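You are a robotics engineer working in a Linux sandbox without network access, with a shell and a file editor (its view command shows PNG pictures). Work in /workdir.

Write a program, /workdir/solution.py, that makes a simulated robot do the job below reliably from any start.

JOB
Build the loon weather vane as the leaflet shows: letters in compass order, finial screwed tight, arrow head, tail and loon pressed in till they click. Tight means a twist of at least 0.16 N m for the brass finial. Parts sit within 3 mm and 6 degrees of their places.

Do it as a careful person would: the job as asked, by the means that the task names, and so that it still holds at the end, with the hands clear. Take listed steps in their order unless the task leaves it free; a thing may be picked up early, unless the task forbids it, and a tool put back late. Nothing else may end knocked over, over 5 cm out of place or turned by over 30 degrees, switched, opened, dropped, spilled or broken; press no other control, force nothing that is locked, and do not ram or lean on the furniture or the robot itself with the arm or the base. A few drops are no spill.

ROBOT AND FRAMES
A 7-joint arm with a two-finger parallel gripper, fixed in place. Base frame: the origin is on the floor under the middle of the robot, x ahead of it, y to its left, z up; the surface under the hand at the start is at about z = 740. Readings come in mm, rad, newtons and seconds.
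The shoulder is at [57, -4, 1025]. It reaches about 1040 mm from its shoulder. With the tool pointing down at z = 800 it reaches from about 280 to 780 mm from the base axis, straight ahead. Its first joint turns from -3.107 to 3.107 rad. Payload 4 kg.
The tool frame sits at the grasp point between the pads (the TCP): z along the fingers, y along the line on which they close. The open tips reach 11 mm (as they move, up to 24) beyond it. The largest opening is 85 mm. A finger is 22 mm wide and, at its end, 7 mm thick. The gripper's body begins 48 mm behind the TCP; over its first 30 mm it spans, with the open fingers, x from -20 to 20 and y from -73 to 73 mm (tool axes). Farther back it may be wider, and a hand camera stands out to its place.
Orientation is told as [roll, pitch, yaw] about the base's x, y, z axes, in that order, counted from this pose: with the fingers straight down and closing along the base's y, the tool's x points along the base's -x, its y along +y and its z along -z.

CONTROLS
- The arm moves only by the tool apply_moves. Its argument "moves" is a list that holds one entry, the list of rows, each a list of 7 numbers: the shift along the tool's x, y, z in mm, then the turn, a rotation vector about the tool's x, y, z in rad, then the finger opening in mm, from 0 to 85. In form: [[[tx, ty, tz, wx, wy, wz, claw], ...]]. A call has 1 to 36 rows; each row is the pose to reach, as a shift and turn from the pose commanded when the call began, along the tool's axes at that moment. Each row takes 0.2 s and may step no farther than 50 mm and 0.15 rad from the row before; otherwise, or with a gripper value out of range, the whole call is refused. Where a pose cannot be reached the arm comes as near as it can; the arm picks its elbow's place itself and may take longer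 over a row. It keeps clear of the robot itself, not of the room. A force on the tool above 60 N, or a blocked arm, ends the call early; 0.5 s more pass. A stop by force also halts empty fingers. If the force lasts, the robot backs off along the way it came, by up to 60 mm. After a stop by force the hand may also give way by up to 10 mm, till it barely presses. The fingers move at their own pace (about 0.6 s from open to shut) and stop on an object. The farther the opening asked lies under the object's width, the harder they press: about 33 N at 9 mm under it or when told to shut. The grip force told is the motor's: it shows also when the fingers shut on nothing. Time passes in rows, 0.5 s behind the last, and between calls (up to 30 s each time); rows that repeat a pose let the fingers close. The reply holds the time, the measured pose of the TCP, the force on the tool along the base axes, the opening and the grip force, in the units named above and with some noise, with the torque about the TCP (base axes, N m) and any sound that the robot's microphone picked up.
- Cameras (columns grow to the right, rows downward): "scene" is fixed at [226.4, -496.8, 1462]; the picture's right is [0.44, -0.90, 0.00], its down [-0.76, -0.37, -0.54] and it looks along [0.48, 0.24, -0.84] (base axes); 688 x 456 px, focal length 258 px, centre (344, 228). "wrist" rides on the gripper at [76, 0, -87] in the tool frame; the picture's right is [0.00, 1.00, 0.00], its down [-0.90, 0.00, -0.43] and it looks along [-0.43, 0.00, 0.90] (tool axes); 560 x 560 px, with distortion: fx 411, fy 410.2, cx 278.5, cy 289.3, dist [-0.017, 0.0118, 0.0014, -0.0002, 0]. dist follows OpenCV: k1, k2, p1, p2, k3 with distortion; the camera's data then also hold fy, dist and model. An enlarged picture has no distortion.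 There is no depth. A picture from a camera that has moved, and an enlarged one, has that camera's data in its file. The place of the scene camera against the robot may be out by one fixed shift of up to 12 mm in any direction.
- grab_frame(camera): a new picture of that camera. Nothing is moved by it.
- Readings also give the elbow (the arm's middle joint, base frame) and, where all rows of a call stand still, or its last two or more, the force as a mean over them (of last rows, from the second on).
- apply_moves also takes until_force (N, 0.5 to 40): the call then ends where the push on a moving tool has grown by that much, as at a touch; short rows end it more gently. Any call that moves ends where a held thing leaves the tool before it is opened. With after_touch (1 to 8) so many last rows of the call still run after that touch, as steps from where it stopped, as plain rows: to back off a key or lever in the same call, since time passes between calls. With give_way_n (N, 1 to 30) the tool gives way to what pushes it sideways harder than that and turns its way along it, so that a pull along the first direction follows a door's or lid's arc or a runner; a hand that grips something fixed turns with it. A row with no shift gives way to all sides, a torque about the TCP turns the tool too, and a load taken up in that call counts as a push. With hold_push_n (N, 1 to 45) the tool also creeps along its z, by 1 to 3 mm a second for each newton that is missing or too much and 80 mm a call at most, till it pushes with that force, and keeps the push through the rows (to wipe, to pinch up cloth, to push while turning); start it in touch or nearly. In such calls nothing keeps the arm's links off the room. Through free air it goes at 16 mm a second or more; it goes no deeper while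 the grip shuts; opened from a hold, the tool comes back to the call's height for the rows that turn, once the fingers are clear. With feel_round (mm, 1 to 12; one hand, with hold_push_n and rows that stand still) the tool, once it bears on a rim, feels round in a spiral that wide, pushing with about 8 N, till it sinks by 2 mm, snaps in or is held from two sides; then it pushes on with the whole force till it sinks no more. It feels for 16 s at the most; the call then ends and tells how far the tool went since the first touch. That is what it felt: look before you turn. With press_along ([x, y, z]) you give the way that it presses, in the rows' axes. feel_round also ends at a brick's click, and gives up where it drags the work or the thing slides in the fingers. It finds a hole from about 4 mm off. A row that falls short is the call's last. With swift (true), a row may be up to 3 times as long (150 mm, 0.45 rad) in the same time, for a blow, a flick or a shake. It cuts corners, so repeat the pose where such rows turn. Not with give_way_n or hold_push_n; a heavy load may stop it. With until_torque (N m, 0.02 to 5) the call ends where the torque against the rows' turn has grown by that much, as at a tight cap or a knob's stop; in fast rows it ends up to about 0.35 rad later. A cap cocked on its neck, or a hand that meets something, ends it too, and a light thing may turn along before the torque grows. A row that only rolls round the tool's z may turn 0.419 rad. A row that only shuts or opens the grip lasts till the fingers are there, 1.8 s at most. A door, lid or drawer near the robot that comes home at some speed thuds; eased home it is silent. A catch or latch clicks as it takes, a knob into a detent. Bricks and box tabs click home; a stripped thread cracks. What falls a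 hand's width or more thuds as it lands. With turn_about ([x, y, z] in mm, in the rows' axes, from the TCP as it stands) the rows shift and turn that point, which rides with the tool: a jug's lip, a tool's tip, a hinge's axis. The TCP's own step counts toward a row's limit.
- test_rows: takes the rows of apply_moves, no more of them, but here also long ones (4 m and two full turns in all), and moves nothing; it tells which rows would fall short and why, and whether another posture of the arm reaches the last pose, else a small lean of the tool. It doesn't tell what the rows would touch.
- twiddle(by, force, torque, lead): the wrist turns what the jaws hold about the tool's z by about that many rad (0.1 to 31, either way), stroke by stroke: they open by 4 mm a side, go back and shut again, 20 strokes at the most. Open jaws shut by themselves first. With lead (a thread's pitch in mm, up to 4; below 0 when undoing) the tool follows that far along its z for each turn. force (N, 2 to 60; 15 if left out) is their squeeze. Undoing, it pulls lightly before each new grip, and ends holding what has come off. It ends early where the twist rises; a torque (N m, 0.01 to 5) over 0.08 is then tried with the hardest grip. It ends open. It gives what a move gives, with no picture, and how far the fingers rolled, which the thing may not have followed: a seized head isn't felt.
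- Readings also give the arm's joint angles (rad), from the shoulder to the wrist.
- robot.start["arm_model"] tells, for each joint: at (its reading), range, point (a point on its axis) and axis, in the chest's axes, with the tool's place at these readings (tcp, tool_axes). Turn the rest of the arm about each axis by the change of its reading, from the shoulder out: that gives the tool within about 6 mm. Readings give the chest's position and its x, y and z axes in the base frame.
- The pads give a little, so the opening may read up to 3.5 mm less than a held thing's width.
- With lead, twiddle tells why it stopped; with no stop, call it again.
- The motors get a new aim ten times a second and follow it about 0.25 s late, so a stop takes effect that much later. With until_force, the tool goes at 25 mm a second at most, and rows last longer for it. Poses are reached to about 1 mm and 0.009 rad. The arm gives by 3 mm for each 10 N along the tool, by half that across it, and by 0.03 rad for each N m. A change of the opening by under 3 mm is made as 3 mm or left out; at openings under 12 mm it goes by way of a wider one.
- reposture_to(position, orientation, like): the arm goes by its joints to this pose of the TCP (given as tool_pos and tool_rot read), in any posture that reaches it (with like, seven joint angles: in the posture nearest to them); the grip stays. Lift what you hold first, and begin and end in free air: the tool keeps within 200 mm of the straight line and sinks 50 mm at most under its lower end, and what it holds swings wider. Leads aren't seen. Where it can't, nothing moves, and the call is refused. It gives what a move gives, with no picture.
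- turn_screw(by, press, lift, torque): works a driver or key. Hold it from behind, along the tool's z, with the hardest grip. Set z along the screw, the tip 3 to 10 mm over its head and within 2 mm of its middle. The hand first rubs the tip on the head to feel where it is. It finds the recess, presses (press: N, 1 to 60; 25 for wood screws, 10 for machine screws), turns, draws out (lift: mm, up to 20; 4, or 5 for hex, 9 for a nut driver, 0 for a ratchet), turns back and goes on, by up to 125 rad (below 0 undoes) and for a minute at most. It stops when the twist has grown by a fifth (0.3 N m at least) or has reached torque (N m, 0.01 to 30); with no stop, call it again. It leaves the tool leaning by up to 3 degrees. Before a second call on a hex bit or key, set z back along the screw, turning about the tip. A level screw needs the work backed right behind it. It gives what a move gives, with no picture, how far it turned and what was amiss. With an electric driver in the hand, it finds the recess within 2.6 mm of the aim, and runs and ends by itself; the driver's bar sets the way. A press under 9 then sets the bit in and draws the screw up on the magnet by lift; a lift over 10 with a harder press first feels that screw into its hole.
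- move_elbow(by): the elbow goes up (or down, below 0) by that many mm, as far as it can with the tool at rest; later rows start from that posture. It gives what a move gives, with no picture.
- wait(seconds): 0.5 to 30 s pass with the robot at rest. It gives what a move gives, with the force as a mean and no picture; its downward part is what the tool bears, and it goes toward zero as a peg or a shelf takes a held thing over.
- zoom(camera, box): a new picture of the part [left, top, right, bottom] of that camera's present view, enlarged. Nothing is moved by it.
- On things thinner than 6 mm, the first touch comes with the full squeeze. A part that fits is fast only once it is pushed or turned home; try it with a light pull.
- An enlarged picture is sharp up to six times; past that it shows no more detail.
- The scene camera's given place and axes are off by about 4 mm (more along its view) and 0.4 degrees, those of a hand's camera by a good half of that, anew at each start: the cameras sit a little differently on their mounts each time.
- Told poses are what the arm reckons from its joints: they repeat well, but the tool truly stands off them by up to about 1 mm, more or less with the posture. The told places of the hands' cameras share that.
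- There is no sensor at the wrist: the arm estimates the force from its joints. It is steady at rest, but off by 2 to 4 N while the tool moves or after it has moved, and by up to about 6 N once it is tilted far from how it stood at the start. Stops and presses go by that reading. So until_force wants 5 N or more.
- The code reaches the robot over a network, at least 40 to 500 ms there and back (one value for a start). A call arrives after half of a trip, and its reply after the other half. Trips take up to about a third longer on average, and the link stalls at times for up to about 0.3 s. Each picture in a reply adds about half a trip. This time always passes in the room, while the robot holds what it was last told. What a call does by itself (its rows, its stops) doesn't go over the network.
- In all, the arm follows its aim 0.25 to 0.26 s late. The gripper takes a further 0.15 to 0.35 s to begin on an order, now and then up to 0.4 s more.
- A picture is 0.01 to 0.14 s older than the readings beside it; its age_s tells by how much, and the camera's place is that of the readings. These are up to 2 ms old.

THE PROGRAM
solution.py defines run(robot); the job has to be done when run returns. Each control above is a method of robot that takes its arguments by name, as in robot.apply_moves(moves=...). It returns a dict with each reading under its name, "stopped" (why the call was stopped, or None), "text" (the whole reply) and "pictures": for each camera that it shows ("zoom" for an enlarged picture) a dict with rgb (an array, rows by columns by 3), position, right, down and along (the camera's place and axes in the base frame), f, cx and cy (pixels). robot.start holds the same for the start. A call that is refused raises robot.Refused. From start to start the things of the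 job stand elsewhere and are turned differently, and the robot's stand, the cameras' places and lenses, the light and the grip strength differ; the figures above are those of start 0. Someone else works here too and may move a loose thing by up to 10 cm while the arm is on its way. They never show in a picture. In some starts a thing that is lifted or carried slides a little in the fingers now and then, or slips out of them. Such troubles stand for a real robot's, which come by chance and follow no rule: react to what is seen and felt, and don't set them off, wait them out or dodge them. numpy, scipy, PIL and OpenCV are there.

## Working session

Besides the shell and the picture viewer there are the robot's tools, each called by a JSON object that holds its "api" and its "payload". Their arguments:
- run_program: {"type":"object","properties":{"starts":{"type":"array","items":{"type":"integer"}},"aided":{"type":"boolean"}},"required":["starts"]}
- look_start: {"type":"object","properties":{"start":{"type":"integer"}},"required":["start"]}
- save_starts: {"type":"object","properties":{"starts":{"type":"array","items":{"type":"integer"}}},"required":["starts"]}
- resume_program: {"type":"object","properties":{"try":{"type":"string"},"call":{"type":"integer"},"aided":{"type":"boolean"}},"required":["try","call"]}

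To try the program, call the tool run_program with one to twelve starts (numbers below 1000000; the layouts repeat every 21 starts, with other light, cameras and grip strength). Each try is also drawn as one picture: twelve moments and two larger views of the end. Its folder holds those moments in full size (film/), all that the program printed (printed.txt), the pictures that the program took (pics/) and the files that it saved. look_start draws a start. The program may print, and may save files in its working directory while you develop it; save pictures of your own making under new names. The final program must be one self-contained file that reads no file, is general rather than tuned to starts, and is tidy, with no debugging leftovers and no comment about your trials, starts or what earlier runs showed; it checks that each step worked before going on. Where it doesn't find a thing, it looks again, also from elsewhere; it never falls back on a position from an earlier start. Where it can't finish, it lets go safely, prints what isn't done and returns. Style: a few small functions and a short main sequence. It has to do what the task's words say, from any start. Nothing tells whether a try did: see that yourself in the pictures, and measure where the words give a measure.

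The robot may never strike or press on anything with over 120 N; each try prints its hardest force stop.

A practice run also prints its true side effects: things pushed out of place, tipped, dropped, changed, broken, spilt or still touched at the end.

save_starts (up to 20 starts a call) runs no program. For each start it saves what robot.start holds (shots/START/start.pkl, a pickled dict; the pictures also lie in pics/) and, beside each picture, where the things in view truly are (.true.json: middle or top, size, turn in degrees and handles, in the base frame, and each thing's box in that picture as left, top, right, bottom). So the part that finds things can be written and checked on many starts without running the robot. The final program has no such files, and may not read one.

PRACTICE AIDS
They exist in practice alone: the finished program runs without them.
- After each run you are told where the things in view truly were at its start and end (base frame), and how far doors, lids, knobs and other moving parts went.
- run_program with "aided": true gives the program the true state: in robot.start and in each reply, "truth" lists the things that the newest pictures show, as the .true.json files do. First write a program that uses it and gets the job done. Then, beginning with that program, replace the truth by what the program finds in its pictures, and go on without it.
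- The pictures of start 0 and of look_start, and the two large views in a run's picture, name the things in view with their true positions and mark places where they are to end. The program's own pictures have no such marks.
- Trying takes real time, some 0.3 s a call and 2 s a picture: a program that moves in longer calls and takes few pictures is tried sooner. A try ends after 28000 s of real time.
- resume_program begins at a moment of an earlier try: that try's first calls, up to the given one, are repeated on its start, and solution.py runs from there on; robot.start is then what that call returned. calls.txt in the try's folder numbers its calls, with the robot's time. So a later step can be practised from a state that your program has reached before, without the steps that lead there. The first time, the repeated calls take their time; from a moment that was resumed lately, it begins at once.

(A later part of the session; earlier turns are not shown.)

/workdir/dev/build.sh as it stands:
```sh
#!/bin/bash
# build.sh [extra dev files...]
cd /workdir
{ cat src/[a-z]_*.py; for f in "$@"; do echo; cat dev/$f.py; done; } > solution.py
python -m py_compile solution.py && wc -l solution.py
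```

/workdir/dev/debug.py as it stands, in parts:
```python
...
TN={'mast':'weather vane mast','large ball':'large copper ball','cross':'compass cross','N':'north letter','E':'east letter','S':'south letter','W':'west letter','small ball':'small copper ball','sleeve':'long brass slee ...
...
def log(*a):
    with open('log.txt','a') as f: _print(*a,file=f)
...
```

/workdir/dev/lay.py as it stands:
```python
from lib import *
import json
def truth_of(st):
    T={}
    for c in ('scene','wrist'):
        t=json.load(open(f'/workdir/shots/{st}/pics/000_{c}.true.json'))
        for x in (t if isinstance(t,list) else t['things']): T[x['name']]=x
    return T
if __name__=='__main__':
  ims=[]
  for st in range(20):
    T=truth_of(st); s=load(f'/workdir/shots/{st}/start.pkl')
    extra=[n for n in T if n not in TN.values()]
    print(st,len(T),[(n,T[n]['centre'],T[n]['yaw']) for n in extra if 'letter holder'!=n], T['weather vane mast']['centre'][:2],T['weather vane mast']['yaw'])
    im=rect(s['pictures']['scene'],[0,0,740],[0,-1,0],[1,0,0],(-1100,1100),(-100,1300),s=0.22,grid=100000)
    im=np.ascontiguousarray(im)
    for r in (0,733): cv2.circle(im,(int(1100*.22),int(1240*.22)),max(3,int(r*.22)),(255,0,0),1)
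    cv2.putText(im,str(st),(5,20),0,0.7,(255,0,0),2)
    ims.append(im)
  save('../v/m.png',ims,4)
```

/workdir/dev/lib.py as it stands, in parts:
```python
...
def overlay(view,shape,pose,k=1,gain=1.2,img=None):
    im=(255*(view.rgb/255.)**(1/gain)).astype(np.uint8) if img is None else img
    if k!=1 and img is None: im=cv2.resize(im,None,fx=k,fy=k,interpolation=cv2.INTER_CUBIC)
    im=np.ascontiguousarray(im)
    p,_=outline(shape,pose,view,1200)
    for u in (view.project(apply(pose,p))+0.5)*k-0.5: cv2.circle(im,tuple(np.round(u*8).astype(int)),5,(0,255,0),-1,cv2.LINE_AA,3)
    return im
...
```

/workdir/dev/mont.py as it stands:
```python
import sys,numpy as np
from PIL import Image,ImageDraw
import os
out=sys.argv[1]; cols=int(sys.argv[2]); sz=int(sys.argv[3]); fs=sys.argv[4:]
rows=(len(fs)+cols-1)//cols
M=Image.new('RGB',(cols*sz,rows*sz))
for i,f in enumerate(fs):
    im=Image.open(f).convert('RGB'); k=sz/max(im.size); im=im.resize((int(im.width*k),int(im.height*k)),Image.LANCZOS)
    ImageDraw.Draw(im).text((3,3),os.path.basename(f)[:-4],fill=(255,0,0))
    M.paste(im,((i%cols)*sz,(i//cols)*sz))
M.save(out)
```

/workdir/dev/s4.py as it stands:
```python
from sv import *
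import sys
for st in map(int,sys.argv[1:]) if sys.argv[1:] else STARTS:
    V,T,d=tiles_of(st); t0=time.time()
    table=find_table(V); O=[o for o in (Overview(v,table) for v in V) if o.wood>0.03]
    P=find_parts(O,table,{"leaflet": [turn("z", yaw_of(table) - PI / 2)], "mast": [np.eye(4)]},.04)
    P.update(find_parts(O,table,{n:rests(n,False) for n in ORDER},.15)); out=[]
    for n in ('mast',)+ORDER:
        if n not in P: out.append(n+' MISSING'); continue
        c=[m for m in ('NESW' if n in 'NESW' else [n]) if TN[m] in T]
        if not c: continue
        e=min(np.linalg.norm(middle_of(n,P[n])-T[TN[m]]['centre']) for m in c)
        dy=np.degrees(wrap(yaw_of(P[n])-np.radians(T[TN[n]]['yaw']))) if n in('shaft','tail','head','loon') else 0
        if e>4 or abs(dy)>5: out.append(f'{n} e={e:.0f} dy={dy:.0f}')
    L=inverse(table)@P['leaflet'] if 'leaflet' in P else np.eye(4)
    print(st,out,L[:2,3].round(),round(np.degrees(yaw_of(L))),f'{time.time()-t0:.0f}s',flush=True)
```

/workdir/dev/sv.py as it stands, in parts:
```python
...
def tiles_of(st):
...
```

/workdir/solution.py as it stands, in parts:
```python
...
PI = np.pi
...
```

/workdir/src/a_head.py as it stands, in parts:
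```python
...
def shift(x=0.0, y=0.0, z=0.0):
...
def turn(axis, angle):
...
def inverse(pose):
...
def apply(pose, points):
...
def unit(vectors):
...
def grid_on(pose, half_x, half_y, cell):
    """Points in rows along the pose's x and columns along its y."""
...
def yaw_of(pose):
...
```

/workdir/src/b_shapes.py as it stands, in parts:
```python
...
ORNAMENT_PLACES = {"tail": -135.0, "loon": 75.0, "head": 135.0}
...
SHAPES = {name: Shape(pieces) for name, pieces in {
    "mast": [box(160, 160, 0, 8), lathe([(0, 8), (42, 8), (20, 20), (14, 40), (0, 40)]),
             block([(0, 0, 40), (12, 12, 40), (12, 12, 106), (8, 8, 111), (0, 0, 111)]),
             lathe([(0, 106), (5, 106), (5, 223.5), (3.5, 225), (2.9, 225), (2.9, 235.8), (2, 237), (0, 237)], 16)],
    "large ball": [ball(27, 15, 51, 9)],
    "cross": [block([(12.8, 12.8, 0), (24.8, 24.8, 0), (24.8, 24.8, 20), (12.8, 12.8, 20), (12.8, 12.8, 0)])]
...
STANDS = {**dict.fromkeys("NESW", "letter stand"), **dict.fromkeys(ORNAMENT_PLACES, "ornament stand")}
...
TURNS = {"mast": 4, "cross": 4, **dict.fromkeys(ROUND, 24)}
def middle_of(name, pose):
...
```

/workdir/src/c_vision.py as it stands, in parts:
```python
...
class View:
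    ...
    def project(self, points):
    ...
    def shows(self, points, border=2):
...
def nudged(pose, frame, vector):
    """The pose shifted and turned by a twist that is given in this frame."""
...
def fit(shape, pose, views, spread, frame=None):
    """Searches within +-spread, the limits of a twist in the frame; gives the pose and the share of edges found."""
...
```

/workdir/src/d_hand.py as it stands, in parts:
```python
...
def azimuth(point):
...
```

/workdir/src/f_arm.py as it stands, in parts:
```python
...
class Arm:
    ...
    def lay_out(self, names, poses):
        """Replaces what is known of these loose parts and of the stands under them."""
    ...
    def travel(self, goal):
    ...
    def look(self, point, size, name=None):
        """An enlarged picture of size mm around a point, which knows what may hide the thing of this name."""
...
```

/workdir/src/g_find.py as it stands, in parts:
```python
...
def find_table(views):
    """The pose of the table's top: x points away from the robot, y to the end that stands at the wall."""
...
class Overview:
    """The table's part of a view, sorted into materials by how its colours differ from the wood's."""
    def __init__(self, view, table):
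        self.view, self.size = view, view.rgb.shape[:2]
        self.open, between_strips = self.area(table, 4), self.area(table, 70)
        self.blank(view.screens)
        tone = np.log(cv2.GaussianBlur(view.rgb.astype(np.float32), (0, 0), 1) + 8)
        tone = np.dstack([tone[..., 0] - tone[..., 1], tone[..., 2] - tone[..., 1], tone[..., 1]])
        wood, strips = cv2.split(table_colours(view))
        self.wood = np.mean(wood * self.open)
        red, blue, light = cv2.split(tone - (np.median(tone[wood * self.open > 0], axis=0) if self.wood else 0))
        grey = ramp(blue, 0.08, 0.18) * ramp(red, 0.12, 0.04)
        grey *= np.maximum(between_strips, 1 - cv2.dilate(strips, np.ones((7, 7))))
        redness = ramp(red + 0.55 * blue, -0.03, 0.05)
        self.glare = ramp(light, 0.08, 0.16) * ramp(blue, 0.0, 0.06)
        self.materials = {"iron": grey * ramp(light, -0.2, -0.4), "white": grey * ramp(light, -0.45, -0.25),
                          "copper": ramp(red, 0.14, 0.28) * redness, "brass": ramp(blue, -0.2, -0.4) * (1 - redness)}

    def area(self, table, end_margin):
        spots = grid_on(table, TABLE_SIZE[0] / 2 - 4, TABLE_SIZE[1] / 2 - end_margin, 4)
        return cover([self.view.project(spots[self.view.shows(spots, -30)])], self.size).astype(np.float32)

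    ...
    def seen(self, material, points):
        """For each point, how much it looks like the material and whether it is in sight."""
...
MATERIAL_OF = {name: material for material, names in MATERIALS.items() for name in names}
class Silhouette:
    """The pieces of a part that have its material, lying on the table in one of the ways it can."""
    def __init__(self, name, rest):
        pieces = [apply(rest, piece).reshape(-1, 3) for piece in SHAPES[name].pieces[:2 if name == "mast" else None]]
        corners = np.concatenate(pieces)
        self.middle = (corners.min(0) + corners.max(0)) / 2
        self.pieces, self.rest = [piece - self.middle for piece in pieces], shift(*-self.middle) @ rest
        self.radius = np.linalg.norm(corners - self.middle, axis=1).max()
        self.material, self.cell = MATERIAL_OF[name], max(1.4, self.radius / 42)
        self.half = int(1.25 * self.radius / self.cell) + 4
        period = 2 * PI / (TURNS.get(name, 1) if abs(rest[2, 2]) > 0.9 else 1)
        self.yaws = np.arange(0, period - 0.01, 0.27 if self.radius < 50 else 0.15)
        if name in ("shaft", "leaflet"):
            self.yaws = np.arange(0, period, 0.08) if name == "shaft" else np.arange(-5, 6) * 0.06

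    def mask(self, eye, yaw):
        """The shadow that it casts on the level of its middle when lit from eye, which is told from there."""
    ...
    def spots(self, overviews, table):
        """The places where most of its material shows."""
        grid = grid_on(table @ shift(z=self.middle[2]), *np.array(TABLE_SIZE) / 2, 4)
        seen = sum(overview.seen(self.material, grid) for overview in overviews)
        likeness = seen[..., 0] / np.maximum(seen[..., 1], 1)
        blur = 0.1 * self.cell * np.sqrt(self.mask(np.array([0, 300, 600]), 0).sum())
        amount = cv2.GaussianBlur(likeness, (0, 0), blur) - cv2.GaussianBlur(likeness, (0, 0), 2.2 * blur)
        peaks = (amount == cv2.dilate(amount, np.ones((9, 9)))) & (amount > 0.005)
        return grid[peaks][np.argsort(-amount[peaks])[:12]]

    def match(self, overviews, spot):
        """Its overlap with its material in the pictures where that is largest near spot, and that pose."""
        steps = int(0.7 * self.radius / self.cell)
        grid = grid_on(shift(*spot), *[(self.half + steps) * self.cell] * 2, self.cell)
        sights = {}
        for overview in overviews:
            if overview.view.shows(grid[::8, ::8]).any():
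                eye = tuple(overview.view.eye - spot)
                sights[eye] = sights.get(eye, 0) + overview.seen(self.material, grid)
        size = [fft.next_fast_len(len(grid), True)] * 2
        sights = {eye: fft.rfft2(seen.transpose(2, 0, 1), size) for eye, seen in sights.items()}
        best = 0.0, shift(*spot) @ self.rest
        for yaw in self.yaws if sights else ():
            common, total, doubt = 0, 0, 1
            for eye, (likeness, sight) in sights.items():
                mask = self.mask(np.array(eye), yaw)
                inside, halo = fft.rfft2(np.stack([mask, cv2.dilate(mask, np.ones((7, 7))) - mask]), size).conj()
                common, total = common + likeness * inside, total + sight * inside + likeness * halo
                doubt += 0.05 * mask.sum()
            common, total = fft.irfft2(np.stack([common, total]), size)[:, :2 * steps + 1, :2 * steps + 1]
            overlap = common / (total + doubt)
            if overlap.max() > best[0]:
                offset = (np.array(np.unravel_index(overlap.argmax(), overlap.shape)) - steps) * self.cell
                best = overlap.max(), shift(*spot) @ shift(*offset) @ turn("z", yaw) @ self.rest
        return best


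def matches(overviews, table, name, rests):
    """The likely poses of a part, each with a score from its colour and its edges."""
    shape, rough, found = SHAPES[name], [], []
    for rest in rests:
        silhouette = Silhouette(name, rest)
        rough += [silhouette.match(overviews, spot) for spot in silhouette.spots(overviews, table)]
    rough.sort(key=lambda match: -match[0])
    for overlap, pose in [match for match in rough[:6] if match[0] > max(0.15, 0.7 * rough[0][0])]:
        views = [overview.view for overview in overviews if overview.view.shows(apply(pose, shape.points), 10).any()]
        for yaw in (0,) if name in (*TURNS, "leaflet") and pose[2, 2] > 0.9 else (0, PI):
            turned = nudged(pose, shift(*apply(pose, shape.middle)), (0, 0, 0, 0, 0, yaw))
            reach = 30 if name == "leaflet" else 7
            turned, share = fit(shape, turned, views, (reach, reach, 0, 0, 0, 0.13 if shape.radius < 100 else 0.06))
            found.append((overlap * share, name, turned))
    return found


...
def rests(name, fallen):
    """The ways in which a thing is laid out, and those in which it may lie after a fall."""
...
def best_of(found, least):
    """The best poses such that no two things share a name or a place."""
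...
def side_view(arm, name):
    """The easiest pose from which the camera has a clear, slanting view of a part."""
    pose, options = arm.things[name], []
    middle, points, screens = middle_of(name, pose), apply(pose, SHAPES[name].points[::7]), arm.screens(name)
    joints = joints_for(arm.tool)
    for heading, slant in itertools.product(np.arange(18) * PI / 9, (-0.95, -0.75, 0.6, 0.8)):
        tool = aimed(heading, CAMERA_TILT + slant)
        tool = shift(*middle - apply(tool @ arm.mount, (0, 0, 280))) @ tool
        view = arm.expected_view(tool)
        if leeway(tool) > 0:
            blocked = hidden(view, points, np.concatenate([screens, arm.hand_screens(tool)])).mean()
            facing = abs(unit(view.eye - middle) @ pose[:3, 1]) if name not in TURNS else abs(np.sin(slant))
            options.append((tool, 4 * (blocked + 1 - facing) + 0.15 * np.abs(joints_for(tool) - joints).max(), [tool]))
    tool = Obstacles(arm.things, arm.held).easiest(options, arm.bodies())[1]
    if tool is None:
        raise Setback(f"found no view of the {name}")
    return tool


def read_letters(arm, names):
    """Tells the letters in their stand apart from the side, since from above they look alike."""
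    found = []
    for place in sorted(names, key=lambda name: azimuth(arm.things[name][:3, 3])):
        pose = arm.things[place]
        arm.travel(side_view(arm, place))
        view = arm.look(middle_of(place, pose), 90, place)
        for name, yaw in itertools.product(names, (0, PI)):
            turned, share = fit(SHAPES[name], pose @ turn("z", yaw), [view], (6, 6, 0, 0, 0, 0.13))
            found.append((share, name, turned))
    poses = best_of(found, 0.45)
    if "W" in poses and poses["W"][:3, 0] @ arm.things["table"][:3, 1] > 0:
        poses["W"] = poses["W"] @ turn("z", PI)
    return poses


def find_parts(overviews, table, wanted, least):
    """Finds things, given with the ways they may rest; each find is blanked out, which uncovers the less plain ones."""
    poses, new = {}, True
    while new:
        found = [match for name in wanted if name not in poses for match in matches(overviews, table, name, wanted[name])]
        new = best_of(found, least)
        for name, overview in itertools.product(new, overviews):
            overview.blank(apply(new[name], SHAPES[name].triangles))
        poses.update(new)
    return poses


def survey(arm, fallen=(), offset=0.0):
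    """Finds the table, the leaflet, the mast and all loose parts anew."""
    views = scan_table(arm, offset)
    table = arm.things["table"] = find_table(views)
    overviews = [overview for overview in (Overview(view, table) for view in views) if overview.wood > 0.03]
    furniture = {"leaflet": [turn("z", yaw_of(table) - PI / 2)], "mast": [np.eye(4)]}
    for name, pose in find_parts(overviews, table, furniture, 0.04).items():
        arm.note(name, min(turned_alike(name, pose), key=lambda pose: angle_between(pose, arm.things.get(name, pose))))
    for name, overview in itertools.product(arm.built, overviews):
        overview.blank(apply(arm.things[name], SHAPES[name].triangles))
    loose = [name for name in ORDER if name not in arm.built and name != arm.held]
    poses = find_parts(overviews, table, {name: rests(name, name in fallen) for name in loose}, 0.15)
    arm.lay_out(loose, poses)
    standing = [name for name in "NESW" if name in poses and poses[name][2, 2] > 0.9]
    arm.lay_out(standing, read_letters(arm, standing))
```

```bash
cd /workdir/dev; cat > s5.py <<'EOF'
from sv import *
import sys
ims=[]
for st,n in ((13,'shaft'),(7,'ring'),(0,'N')):
    V,T,d=tiles_of(st); t0=time.time()
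    table=find_table(V); O=[o for o in (Overview(v,table) for v in V) if o.wood>0.03]
    P=find_parts(O,table,{"leaflet": [turn("z", yaw_of(table) - PI / 2)], "mast": [np.eye(4)]},.04)
    print(st,T[TN[n]]['centre'],T[TN[n]]['yaw'], [(m,T[TN[m]]['centre']) for m in 'NESW' if TN[m] in T])
    r=matches(O,table,n,rests(n,False))
    for a,b,c in r: print('  ',round(a,3),middle_of(b,c),round(np.degrees(yaw_of(c))))
    p=np.array(T[TN[n]]['centre'],float)
    for o in O:
        if o.view.shows(p,-20) and n!='N':
            u=o.view.project(p); k=1 if n=='ring' else .5; M=np.float32([[k,0,150-k*u[0]],[0,k,150-k*u[1]]])
            ims.append(np.concatenate([cv2.warpAffine(o.view.rgb,M,(300,300)),cv2.warpAffine(np.dstack([o.materials[MATERIAL_OF[n]]*255,o.glare*155,o.open*80]).astype(np.uint8),M,(300,300))]))
cv2.imwrite('/workdir/v/a.png',np.concatenate(ims,1)[...,::-1])
EOF
python s5.py
```

```text
13 [500.0, -515.0, 754.0] -104.0 [('N', [447.0, 66.0, 780.0]), ('E', [449.0, 206.0, 780.0]), ('S', [447.0, -4.0, 780.0]), ('W', [448.0, 136.0, 781.0])]
   0.338 [ 499.841 -514.612  754.   ] -103
   0.317 [ 499.903 -514.585  754.   ] 76
   0.341 [ 499.822 -514.61   754.   ] -103
   0.349 [ 500.13  -514.846  754.   ] 76
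   0.229 [ 500.411 -511.097  754.   ] -103
   0.195 [ 500.263 -511.013  754.   ] 77
   0.166 [643.911 119.707 754.   ] -35
   0.176 [643.862 119.778 754.   ] 145
7 [695.0, 48.0, 744.0] 58.0 [('N', [219.0, 492.0, 780.0]), ('E', [122.0, 593.0, 780.0]), ('S', [268.0, 442.0, 780.0]), ('W', [170.0, 543.0, 781.0])]
   0.094 [ 716.435 -107.819  744.5  ] 0
   0.085 [1203.965  310.089  744.5  ] 4
   0.115 [975.738  84.942 744.5  ] -1
   0.108 [-78.705 619.591 744.5  ] 0
   0.064 [ 11.557 521.67  744.5  ] -2
   0.048 [-39.278 580.583 744.5  ] -2
0 [397.0, 62.0, 780.0] -87.0 [('N', [397.0, 62.0, 780.0]), ('E', [390.0, 202.0, 780.0]), ('S', [401.0, -8.0, 780.0]), ('W', [394.0, 132.0, 781.0])]
   0.418 [400.277  -6.801 780.5  ] -88
   0.42 [400.304  -6.848 780.5  ] 93
   0.383 [389.038 202.037 780.5  ] 94
   0.44 [389.467 202.137 780.5  ] -87
   0.172 [321.829  81.611 780.5  ] -55
   0.173 [322.222  81.835 780.5  ] 124
   0.165 [ 353.214 -628.164  780.5  ] 97
   0.183 [ 351.827 -629.356  780.5  ] -77
```

View /workdir/v/a.png

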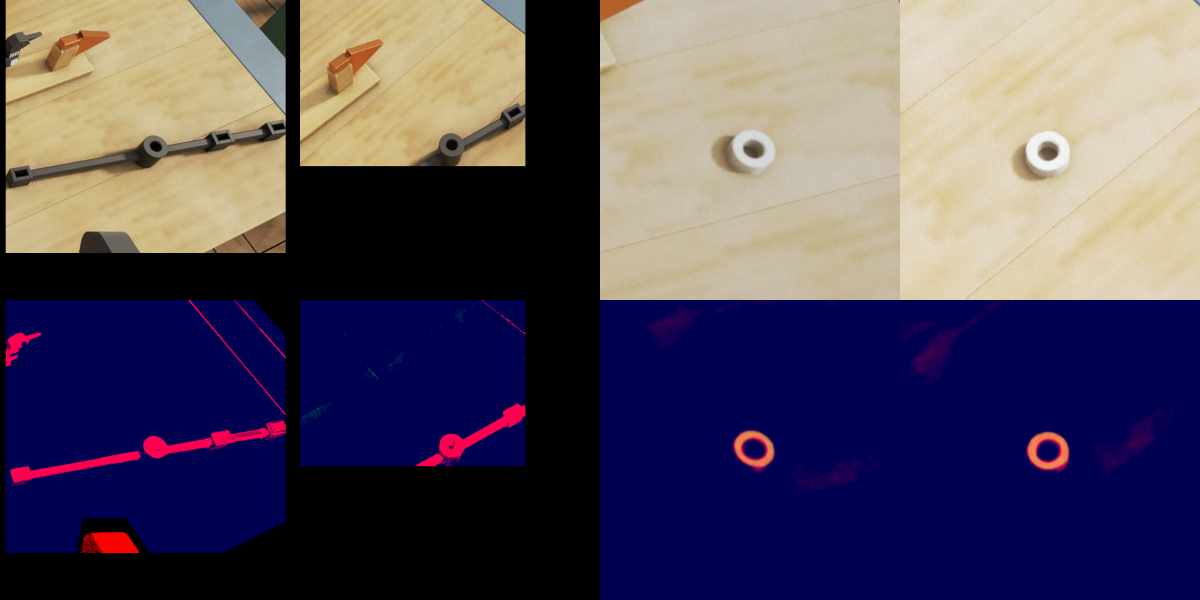

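```bash
cd /workdir/dev; cat > s5.py <<'EOF'
from sv import *
import sys
for st,n in ((7,'ring'),(2,'ring')):
    V,T,d=tiles_of(st); t0=time.time()
    table=find_table(V); O=[o for o in (Overview(v,table) for v in V) if o.wood>0.03]
    P=find_parts(O,table,{"leaflet": [turn("z", yaw_of(table) - PI / 2)], "mast": [np.eye(4)]},.04)
    print(st,T[TN[n]]['centre'])
    s=Silhouette(n,rests(n,0)[0])
    for sp in s.spots(O,table):
        m=s.match(O,sp); print(apply(inverse(table),sp).round(),round(m[0],2),middle_of(n,m[1]))
    G=grid_on(table,357,620,2); se=sum(o.seen('white',G) for o in O); cv2.imwrite(f'/workdir/v/w{st}.png',255*se[...,0]/np.maximum(se[...,1],1))
EOF
python s5.py; python mont.py /workdir/v/a.png 2 620 /workdir/v/w7.png /workdir/v/w2.png
```

```text
7 [695.0, 48.0, 744.0]
[-310. -564.    4.] 0.61 [ 721.56  -115.541  744.5  ]
[-358.  516.    4.] 0.53 [-77.457 615.593 744.5  ]
[-358.  456.    4.] 0.49 [-42.03  580.167 744.5  ]
[-358.  388.    4.] 0.51 [ 11.653 526.484 744.5  ]
[ 334. -608.    4.] 0.55 [1210.849  311.523  744.5  ]
[-214. -436.    4.] 0.44 [694.732  48.451 744.5  ]
[-134. -312.    4.] 0.33 [663.62  189.901 744.5  ]
[-210. -248.    4.] 0.38 [560.425 184.216 744.5  ]
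[-142.  -12.    4.] 0.28 [447.231 400.576 744.5  ]
[  10. -612.    4.] 0.54 [980.375  79.592 744.5  ]
[330. 612.   4.] 0.49 [ 338.351 1182.565  744.5  ]
[ -66. -220.    4.] 0.29 [646.649 310.038 744.5  ]
2 [358.0, 107.0, 744.0]
[ 126. -608.    4.] 0.71 [ 730.7 -392.2  744.5]
[-242. -112.    4.] 0.59 [358.5 106.6 744.5]
[ 330. -608.    4.] 0.67 [ 937.5 -390.8  744.5]
[  26. -608.    4.] 0.62 [ 625.1 -393.6  744.5]
[346. 456.   4.] 0.42 [953.5 680.2 744.5]
[-358.  552.    4.] 0.16 [236.9 767.8 744.5]
[-358.  516.    4.] 0.16 [236.9 737.4 744.5]
[ 346. -472.    4.] 0.38 [ 953.5 -254.8  744.5]
[-358.  452.    4.] 0.12 [236.9 670.6 744.5]
[-138. -420.    4.] 0.17 [ 459.7 -200.   744.5]
[-358.  424.    4.] 0.1 [236.9 642.6 744.5]
[-358.  332.    4.] 0.09 [236.9 554.8 744.5][ WARN:0@6.313] global loadsave.cpp:1063 imwrite_ Unsupported depth image for selected encoder is fallbacked to CV_8U.
```

View /workdir/v/a.png

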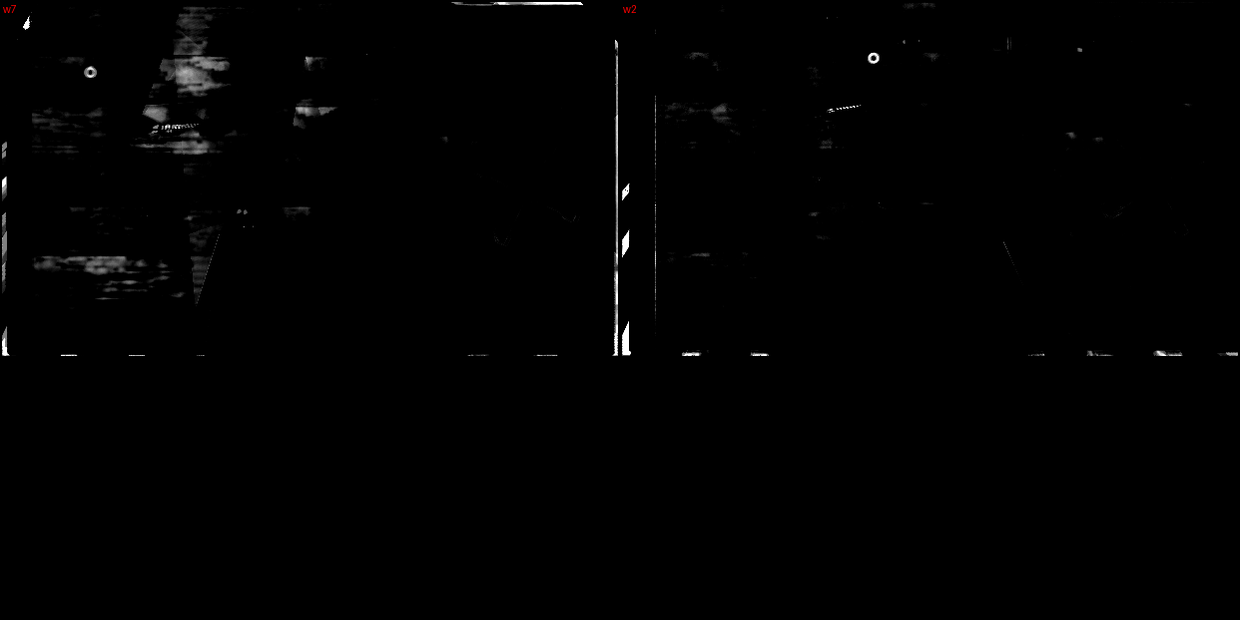

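```bash
cd /workdir; python - <<'EOF'
p='/workdir/src/g_find.py'; s=open(p).read()
s=s.replace("self.area(table, 4), self.area(table, 70)","self.area(table, 20), self.area(table, 70)")
s=s.replace("TABLE_SIZE[0] / 2 - 4,","TABLE_SIZE[0] / 2 - 14,")
s=s.replace("""        pieces = [apply(rest, piece).reshape(-1, 3) for piece in SHAPES[name].pieces[:2 if name == "mast" else None]]
""","""        pieces = SHAPES[name].pieces[:2 if name == "mast" else None]
        if name == "ring":
            pieces = [np.roll(pieces[0], k, axis=1)[:, :5] for k in range(0, 32, 4)]
        pieces = [apply(rest, piece).reshape(-1, 3) for piece in pieces]
""")
s=s.replace("np.argsort(-amount[peaks])[:12]","np.argsort(-amount[peaks])[:16]")
s=s.replace("""    for overlap, pose in [match for match in rough[:6] if match[0] > max(0.15, 0.7 * rough[0][0])]:
""","""    for overlap, pose in [match for match in rough[:8] if match[0] > max(0.15, 0.6 * rough[0][0])]:
""")
s=s.replace("new = best_of(found, least)","new = best_of(found, max([least] + [0.45 * match[0] for match in found]))")
open(p,'w').write(s)
EOF
cd dev; (python s4.py 0 1 2 3 4 6 7 > /tmp/a.txt &  python s4.py 8 11 13 14 15 17 18 > /tmp/b.txt; wait; cat /tmp/a.txt /tmp/b.txt); cd ..; dev/build.sh debug x3
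```

```text
0 [] [209.  58.] -93 42s
1 [] [216. -70.] -90 44s
2 ['finial e=18 dy=0'] [224. -66.] -89 40s
3 [] [231. -67.] -90 38s
4 ['finial e=5 dy=0'] [225.  45.] -87 35s
6 [] [232. -64.] -90 41s
7 [] [222.  23.] -94 43s
8 [] [220.  58.] -94 47s
11 [] [234.  34.] -88 38s
13 ['shaft e=0 dy=-180'] [216.  -2.] -89 42s
14 [] [197. -13.] -97 40s
15 [] [174.  18.] -94 35s
17 [] [216.  63.] -92 40s
18 [] [218. 102.] -87 45s
1443 solution.py
```

```bash
cd /workdir/dev; cat > s5.py <<'EOF'
from sv import *
import sys
ims=[]
for st,n in ((2,'finial'),(4,'finial')):
    V,T,d=tiles_of(st); t0=time.time()
    table=find_table(V); O=[o for o in (Overview(v,table) for v in V) if o.wood>0.03]
    print(st,T[TN[n]]['centre'],T[TN[n]]['yaw'])
    r=matches(O,table,n,rests(n,False))
    for a,b,c in r: print('  ',round(a,3),middle_of(b,c),round(np.degrees(yaw_of(c))))
    p=np.array(T[TN[n]]['centre'],float); P=max(r,key=lambda m:m[0])[2]
    for o in O:
        if o.view.shows(p,-20) and n!='N':
            u=o.view.project(p); k=1.5; M=np.float32([[k,0,150-k*u[0]],[0,k,150-k*u[1]]])
            ims.append(np.concatenate([cv2.warpAffine(overlay(o.view,SHAPES[n],P),M,(300,300)),cv2.warpAffine(np.dstack([o.materials[MATERIAL_OF[n]]*255,o.glare*155,o.open*80]).astype(np.uint8),M,(300,300))]))
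cv2.imwrite('/workdir/v/a.png',np.concatenate(ims,1)[...,::-1])
EOF
python s5.py
```

```text
2 [271.0, 411.0, 754.0] 60.0
   0.277 [258.548 398.495 753.8  ] -54
   0.251 [261.221 402.857 753.8  ] 133
4 [405.0, 851.0, 754.0] 33.0
   0.4 [404.31  846.241 753.8  ] 122
   0.365 [401.039 844.931 753.8  ] -54
   0.241 [674.155 326.068 753.8  ] 110
   0.155 [667.571 329.09  753.8  ] -67
```

View /workdir/v/a.png

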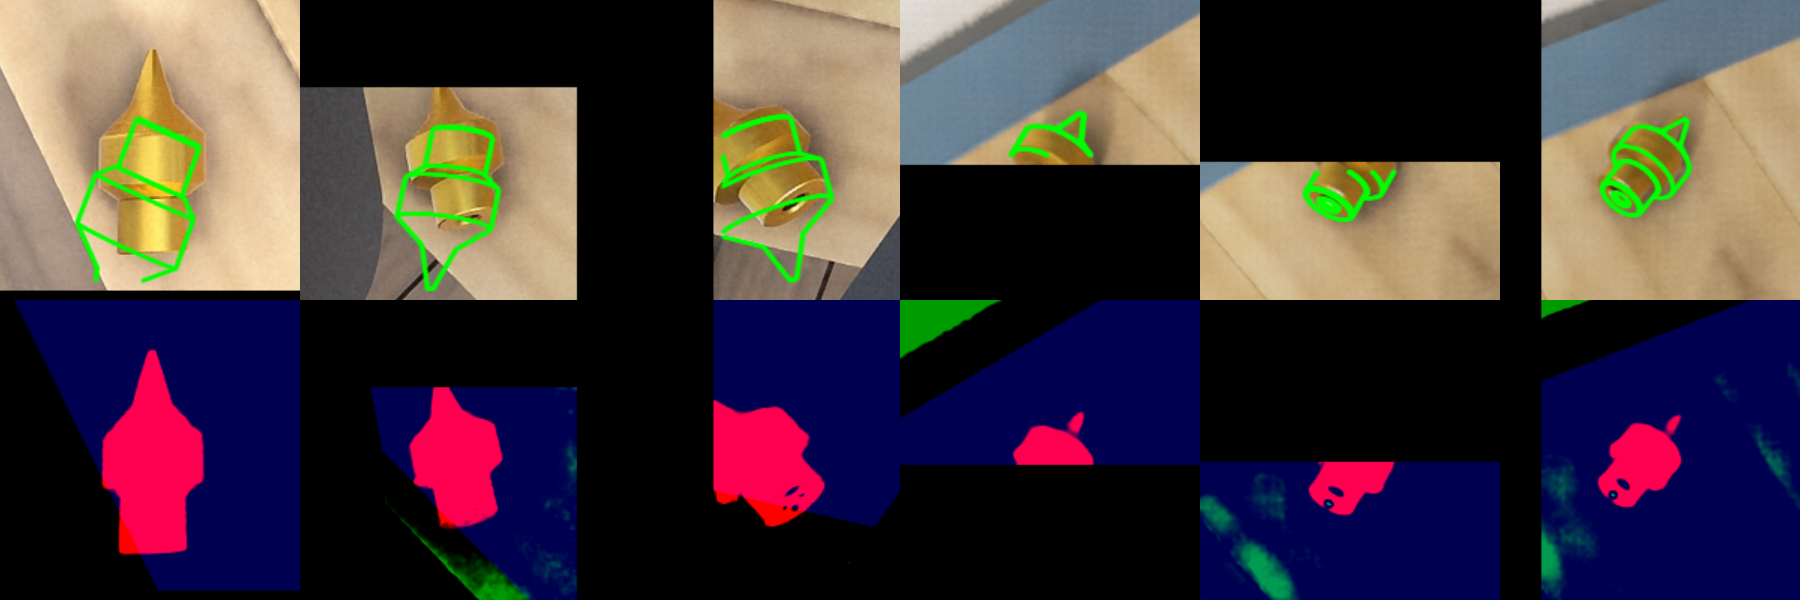

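```bash
cd /workdir; python - <<'EOF'
p='/workdir/src/g_find.py'; s=open(p).read()
s=s.replace("TABLE_SIZE[0] / 2 - 14,","TABLE_SIZE[0] / 2,")
s=s.replace("""            common, total, doubt = 0, 0, 1
""","""            common, total = 0, 0
""")
s=s.replace("""                doubt += 0.05 * mask.sum()
""","")
s=s.replace("overlap = common / (total + doubt)","overlap = common / (total + 0.25 * mask.sum())")
s=s.replace("""            facing = abs(unit(view.eye - middle) @ pose[:3, 1]) if name not in TURNS else abs(np.sin(slant))
""","""            sight = unit(view.eye - middle) @ pose[:3, :3]
            facing = np.hypot(*sight[:2]) if name in TURNS else abs(sight[1])
""")
a=s.index("def read_letters("); b=s.index("def find_parts(")
s=s[:a]+'''def look_closer(arm, names):
    """Tells from the side which of these parts is which and which way round, since from above that hardly shows."""
    found = []
    for place in sorted(names, key=lambda name: azimuth(arm.things[name][:3, 3])):
        pose, middle = arm.things[place], middle_of(place, arm.things[place])
        arm.travel(side_view(arm, place))
        view = arm.look(middle, 2 * SHAPES[place].radius + 25, place)
        for name, yaw in itertools.product(names, (0, PI)):
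            turned = nudged(pose, shift(*middle), (0, 0, 0, 0, 0, yaw))
            turned, share = fit(SHAPES[name], turned, [view], (8, 8, 0, 0, 0.03 * (name == "head"), 0.13), turned @ shift(*SHAPES[name].middle) if name in STANDS else None)
            found.append((share, name, turned))
    poses = best_of(found, 0.45)
    if "W" in poses and poses["W"][:3, 0] @ arm.things["table"][:3, 1] > 0:
        poses["W"] = poses["W"] @ turn("z", PI)
    arm.lay_out(names, poses)


'''+s[b:]
s=s.replace("""    standing = [name for name in "NESW" if name in poses and poses[name][2, 2] > 0.9]
    arm.lay_out(standing, read_letters(arm, standing))
""","""    look_closer(arm, [name for name in "NESW" if name in poses and poses[name][2, 2] > 0.9])
    for name in ("shaft", "finial", *ORNAMENT_PLACES):
        if name in poses and (name != "finial") == (poses[name][2, 2] > 0.9):
            look_closer(arm, [name])
""")
s=s.replace("""            turned, share = fit(SHAPES[name], turned, [view], (8, 8, 0, 0, 0.03 * (name == "head"), 0.13), turned @ shift(*SHAPES[name].middle) if name in STANDS else None)
""","""            turned, share = fit(SHAPES[name], turned, [view], (8, 8, 0, 0, 0, 0.13))
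""")
open(p,'w').write(s)
EOF
cd dev; (python s4.py 0 1 2 3 4 6 7 > /tmp/a.txt &  python s4.py 8 11 13 14 15 17 18 > /tmp/b.txt; wait; cat /tmp/a.txt /tmp/b.txt); cd ..; dev/build.sh debug x3
```

```text
0 [] [208.  58.] -93 36s
1 [] [216. -70.] -90 43s
2 [] [224. -66.] -89 40s
3 [] [233. -66.] -89 39s
4 ['finial e=5 dy=0'] [224.  45.] -87 37s
6 [] [231. -64.] -90 34s
7 [] [220.  23.] -94 38s
8 [] [222.  58.] -94 42s
11 [] [234.  34.] -88 38s
13 ['shaft e=0 dy=-180'] [214.  -1.] -89 39s
14 [] [196. -13.] -97 38s
15 [] [173.  18.] -93 35s
17 [] [218.  62.] -91 33s
18 [] [218. 101.] -87 35s
1446 solution.py
```

{"api": "run_program", "payload": {"starts": [2], "aided": true}}

```text
start 2: the program crashed; ended at 178 s after 107 calls; force stops 0; side effects: wv cross is still touched; picture: runs/016_start2/film.png
truly, at the start (base frame, mm): weather vane mast middle [492.0, 305.0, 858.0], turned 98.0 degrees; large copper ball middle [326.0, 175.0, 765.0], turned 170.0 degrees; compass cross middle [604.0, 656.0, 750.0], turned 32.0 degrees; north letter middle [335.0, 475.0, 780.0], turned -90.0 degrees; east letter middle [335.0, 615.0, 780.0], turned -90.0 degrees; south letter middle [335.0, 405.0, 780.0], turned -90.0 degrees; west letter middle [335.0, 545.0, 781.0], turned -90.0 degrees; small copper ball middle [279.0, 19.0, 758.0], turned 119.0 degrees; long brass sleeve middle [335.0, -12.0, 761.0], turned -80.0 degrees; arrow shaft middle [590.0, 5.0, 754.0], turned 68.0 degrees; white bearing ring middle [358.0, 107.0, 744.0], turned -171.0 degrees; brass finial middle [271.0, 411.0, 754.0], turned 60.0 degrees; arrow head middle [468.0, -66.0, 777.0], turned -82.0 degrees; loon figure middle [452.0, 45.0, 804.0], turned -82.0 degrees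; arrow tail middle [436.0, 158.0, 776.0], turned -82.0 degrees; letter holder middle [335.0, 510.0, 752.0], turned -90.0 degrees
truly, at the end (base frame, mm): weather vane mast middle [492.0, 305.0, 858.0], turned 98.0 degrees; large copper ball middle [491.0, 305.0, 805.0], turned -1.0 degrees; compass cross middle [490.0, 305.0, 1001.0], turned 98.0 degrees; north letter middle [335.0, 475.0, 780.0], turned -90.0 degrees; east letter middle [335.0, 615.0, 780.0], turned -90.0 degrees; south letter middle [335.0, 405.0, 780.0], turned -90.0 degrees; west letter middle [335.0, 545.0, 781.0], turned -90.0 degrees; small copper ball middle [279.0, 19.0, 758.0], turned 119.0 degrees; long brass sleeve middle [335.0, -12.0, 761.0], turned -80.0 degrees; arrow shaft middle [590.0, 5.0, 754.0], turned 68.0 degrees; white bearing ring middle [358.0, 107.0, 744.0], turned -171.0 degrees; brass finial middle [271.0, 411.0, 754.0], turned 60.0 degrees; arrow head middle [468.0, -66.0, 777.0], turned -82.0 degrees; loon figure middle [452.0, 45.0, 804.0], turned -82.0 degrees; arrow tail middle [436.0, 158.0, 776.0], turned -82.0 degrees; ornament holder middle [451.0, 51.0, 763.0], turned -82.0 degrees
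large ball gap 0.21731843440375087
Traceback (most recent call last):
  File "solution.py", line 1446, in run
    put_on(arm,name,north)
    ~~~~~~^^^^^^^^^^^^^^^^
  File "solution.py", line 1344, in put_on
    seat, gap = insert(arm, north)
                ~~~~~~^^^^^^^^^^^^
  File "solution.py", line 1319, in insert
    measure_entry(arm, host, apply(seat, (0, 0, depth if host == "mast" else 0)))
    ~~~~~~~~~~~~~^^^^^^^^^^^^^^^^^^^^^^^^^^^^^^^^^^^^^^^^^^^^^^^^^^^^^^^^^^^^^^^^
  File "solution.py", line 1235, in measure_entry
    raise Setback(f"the {host} isn't where it was")
<run_path>.Setback: the mast isn't where it was
```

```bash
cd /workdir; cat > dev/lg.sh <<'EOF'
#!/bin/bash
# lg.sh run [from-pattern] [to-pattern]  : compact log
f=/workdir/runs/$1/log.txt
if [ -n "$2" ]; then awk -v a="$2" -v b="${3:-ZZZZ}" '$0~a{p=1} p&&$0~b&&!($0~a){exit} p' $f; else cat $f; fi | sed -E 's/ q=\[[^]]*\]//; s/ T=\[[^]]*\]//; s/apply_m //; s/ +/ /g; s/\[ /[/g' | cut -c1-${W:-210}
EOF
chmod +x dev/lg.sh; grep -E "fit0(3[4-9]|4[0-3])" runs/016_start2/log.txt | cut -c1-170; dev/lg.sh 016_start2 "===== large"
```

```text
  fit034 shaft q=0.82 d=[ 0.44 -0.33 -0.  ] w=[ 0.  -0.  -0.1] at=[590.44   4.63 754.  ] yaw=68.3 true=[590.0, 5.0, 754.0] 68.0 0
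  fit035 shaft q=0.71 d=[ 0.36 -0.41 -0.  ] w=[ 0.    0.   -0.03] at=[590.36   4.55 754.  ] yaw=-111.6 true=[590.0, 5.0, 754.0] 68.0 0
  fit036 finial q=0.92 d=[ 0.85 -0.56  0.  ] w=[ 0.   -0.    0.72] at=[271.97 410.31 753.8 ] yaw=151.8 true=[271.0, 411.0, 754.0] 60.0 91
  fit037 finial q=0.49 d=[-0.92 -3.81  0.  ] w=[-0.    0.   -0.27] at=[270.2  407.06 753.8 ] yaw=-29.2 true=[271.0, 411.0, 754.0] 60.0 91
  fit038 tail q=0.66 d=[ 0.08 -0.22 -0.  ] w=[-0.    0.   -0.53] at=[436.35 157.25 776.  ] yaw=-82.5 true=[436.0, 158.0, 776.0] -82.0 0
  fit039 tail q=0.34 d=[-0.73  3.65  0.  ] w=[-0.    0.    3.04] at=[435.54 161.12 776.  ] yaw=101.1 true=[436.0, 158.0, 776.0] -82.0 0
  fit040 loon q=0.76 d=[-0.9  -0.36 -0.  ] w=[-0.    0.   -0.14] at=[451.63  44.02 804.5 ] yaw=-82.0 true=[452.0, 45.0, 804.0] -82.0 0
  fit041 loon q=0.22 d=[-0.83 -0.56  0.  ] w=[-0.    0.    0.24] at=[451.7   43.82 804.5 ] yaw=98.3 true=[452.0, 45.0, 804.0] -82.0 0
  fit042 head q=0.51 d=[-2.18  0.72 -0.  ] w=[ 0.   -0.    2.85] at=[466.77 -67.83 776.  ] yaw=-79.1 true=[468.0, -66.0, 777.0] -82.0 2
  fit043 head q=0.14 d=[6.89 5.92 0.  ] w=[-0.   -0.    5.11] at=[475.83 -62.63 776.  ] yaw=103.1 true=[468.0, -66.0, 777.0] -82.0 2
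===== large ball
PICK large ball cost=1.00 at=[-7.28 0. 31.16] w=53 lean=52
#64 t=98 n=2 p=[579.1 -28.9 899.3] F=[-0.5 0.8 1.2] g=67.3/0.1 
#65 t=106 n=30 p=[310. 239.8 816.5] F=[-1.9 -2.7 0.8] g=67.3/0.0 
#66 t=107 move_el n=0 {'by': 200} p=[310.1 239.9 817. ] F=[-3.5 -2.9 0. ] g=67.3/0.0 {'out of reach, approached as far as the arm can': 'row 1'}
 fit044 large ball q=0.98 d=[-0.48 0.14 -0. ] w=[-0. -0. -0.] at=[326.31 175.56 765.5 ] yaw=-74.9 true=[326.0, 175.0, 765.0] 170.0 0
#68 t=108 n=1 p=[317.5 208.1 792.1] F=[-2.9 -3.2 0.3] g=67.3/0.0 
 fit045 large ball q=0.98 d=[-0.05 0.08 0. ] w=[-0. -0. 0.] at=[326.26 175.64 765.5 ] yaw=-74.9 true=[326.0, 175.0, 765.0] 170.0 0
#70 t=110 n=7 {'until_force': 10} p=[324.2 183.2 771.7] F=[-3.8 -4.4 2. ] g=67.3/0.1 
#71 t=113 n=2 p=[324.2 183.3 771.2] F=[-2.3 -2.2 1.8] g=52.4/26.6 
#72 t=114 n=3 p=[324.1 183.6 806.1] F=[-3.1 -2.3 -0.6] g=52.4/26.1 
 fit046 large ball q=0.98 d=[0.15 -0.03 0.11] w=[-0.17 0. 0.19] at=[326.24 175.77 800.45] yaw=-75.2 true=[326.0, 176.0, 800.0] 170.0 0
#74 t=123 n=36 p=[406.8 298.8 1015.7] F=[-1.7 1.7 -1.9] g=52.4/26.4 
#75 t=125 n=7 p=[494.9 298.1 1022.6] F=[-1.2 1.2 -1.7] g=52.4/26.7 
#76 t=127 move_el n=0 {'by': 200} p=[494.8 298.6 1022.3] F=[-1.4 1.3 -0.9] g=52.4/26.7 {'out of reach, approached as far as the arm can': 'row 1'}
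#77 t=129 n=2 p=[467.4 312.8 1022.6] F=[-1.9 2.3 -1.3] g=52.4/27.2 
#79 t=130 n=2 p=[503.2 330.1 1022.4] F=[-1.6 2. -0.4] g=52.4/26.3 
#81 t=132 n=2 p=[493.9 298.2 1022.3] F=[0.1 1.3 -1.7] g=52.4/26.8 
 fit047 mast q=0.58 d=[-0.05 -1.03 -0.14] w=[-0. -0. 0.] at=[491.86 304.35 858.36] yaw=8.1 true=[492.0, 305.0, 858.0] 98.0 0
 fit048 large ball q=0.96 d=[-0. -0.01 -0.09] w=[-0.02 -0.1 0.02] at=[490.61 305.56 1016.72] yaw=113.3 true=[490.0, 306.0, 1016.0] -1.0 0
#83 t=133 n=1 p=[495.3 297.2 1011.7] F=[1. 0.1 0.7] g=52.4/26.8 
#84 t=141 n=36 {'until_force': 8} p=[495. 297.8 832.2] F=[-0.5 1.5 0. ] g=52.4/26.2 
#85 t=143 n=5 {'until_force': 8} p=[495.2 296.8 811.2] F=[-0.8 0.4 4.6] g=52.4/26.6 
 fit049 large ball q=0.96 d=[0.02 -0.02 0.09] w=[-0. 0.22 0.07] at=[491.9 304.23 805.58] yaw=113.3 true=[491.0, 305.0, 805.0] -1.0 0
#87 t=145 n=2 p=[495.1 296.8 811.2] F=[-0.1 1.2 0.1] g=61.2/0.0 
#88 t=146 n=3 p=[507.5 267.3 833.5] F=[-1.1 1.7 -0.3] g=61.2/0.1 
 fit050 large ball q=0.96 d=[-0.32 0.14 0.13] w=[0.19 0.09 -0. ] at=[491.54 304.49 805.49] yaw=113.1 true=[491.0, 305.0, 805.0] -1.0 0
===== cross
PICK cross cost=1.55 at=[57.19 -0. 28.05] w=10 lean=30
#90 t=149 n=2 p=[507.3 267.8 833.1] F=[-1.2 1.8 -0.3] g=24.3/0.0 
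#91 t=156 n=33 p=[523.9 606.7 833.8] F=[-3.2 -1.6 2. ] g=24.3/0.0 
 fit051 cross q=0.90 d=[-0.17 -0.87 -0. ] w=[0. -0. 0.1] at=[604.13 655.85 750. ] yaw=-148.3 true=[604.0, 656.0, 750.0] 32.0 0
#93 t=158 n=1 p=[540.8 616.9 798.9] F=[-1.7 -1.5 1.5] g=24.3/0.1 
 fit052 cross q=0.94 d=[-0.24 -0.07 -0. ] w=[-0. -0. -0.] at=[603.89 655.78 750. ] yaw=-148.3 true=[604.0, 656.0, 750.0] 32.0 0
#95 t=161 n=8 {'until_force': 10} p=[555.5 626.1 767.4] F=[-1.5 -1.4 0.3] g=24.3/0.1 
#96 t=163 n=1 p=[554.7 624.9 767.1] F=[-2.1 -1.9 0.4] g=24.3/0.0 
#97 t=163 n=1 p=[555.1 626.2 768.9] F=[-3.3 -1.3 1.4] g=24.3/0.1 
#98 t=164 n=1 p=[554.9 625.9 768.3] F=[-2.8 -1.9 0.5] g=24.3/0.1 
#99 t=166 n=2 p=[554.9 625.8 768.6] F=[-3.1 -1.7 0.4] g=9.9/26.5 
#100 t=167 n=3 p=[555.1 625.3 803.1] F=[-3. -1.8 -1.5] g=9.9/27.2 
 fit053 cross q=0.77 d=[-0.66 0.01 0.3 ] w=[-0.02 1.49 0.03] at=[603.76 655.39 785.26] yaw=-148.3 true=[604.0, 656.0, 784.0] 32.0 0
#102 t=174 n=24 p=[499.3 247.8 1020.5] F=[-0.9 1.1 -1.2] g=9.9/26.6 
#103 t=175 n=2 p=[456.5 267.1 1019.8] F=[-0.9 0.1 -2.8] g=9.9/26.7 
#105 t=177 n=4 p=[535.7 277.8 1021.3] F=[-0.9 2.1 -0.6] g=9.9/25.9 
#107 t=178 n=2 p=[498.6 247.9 1021.5] F=[-2.4 0.6 -1.1] g=9.9/27.1 
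 fit054 mast q=0.53 d=[0.25 -0.17 -0.98] w=[-0. 0. -0.] at=[492.11 304.18 857.38] yaw=8.1 true=[492.0, 305.0, 858.0] 98.0 0
```

```bash
cd /workdir/runs/016_start2; python - <<'EOF'
import cv2,numpy as np
a=[cv2.imread(f) for f in ('f047_mast.jpg','f054_mast.jpg')]
b=np.concatenate([cv2.imread('f042_head.jpg'),cv2.imread('f038_tail.jpg')],1)
cv2.imwrite('/workdir/v/a.png',np.concatenate(a+[b]))
EOF
```

```text
(no output)
```

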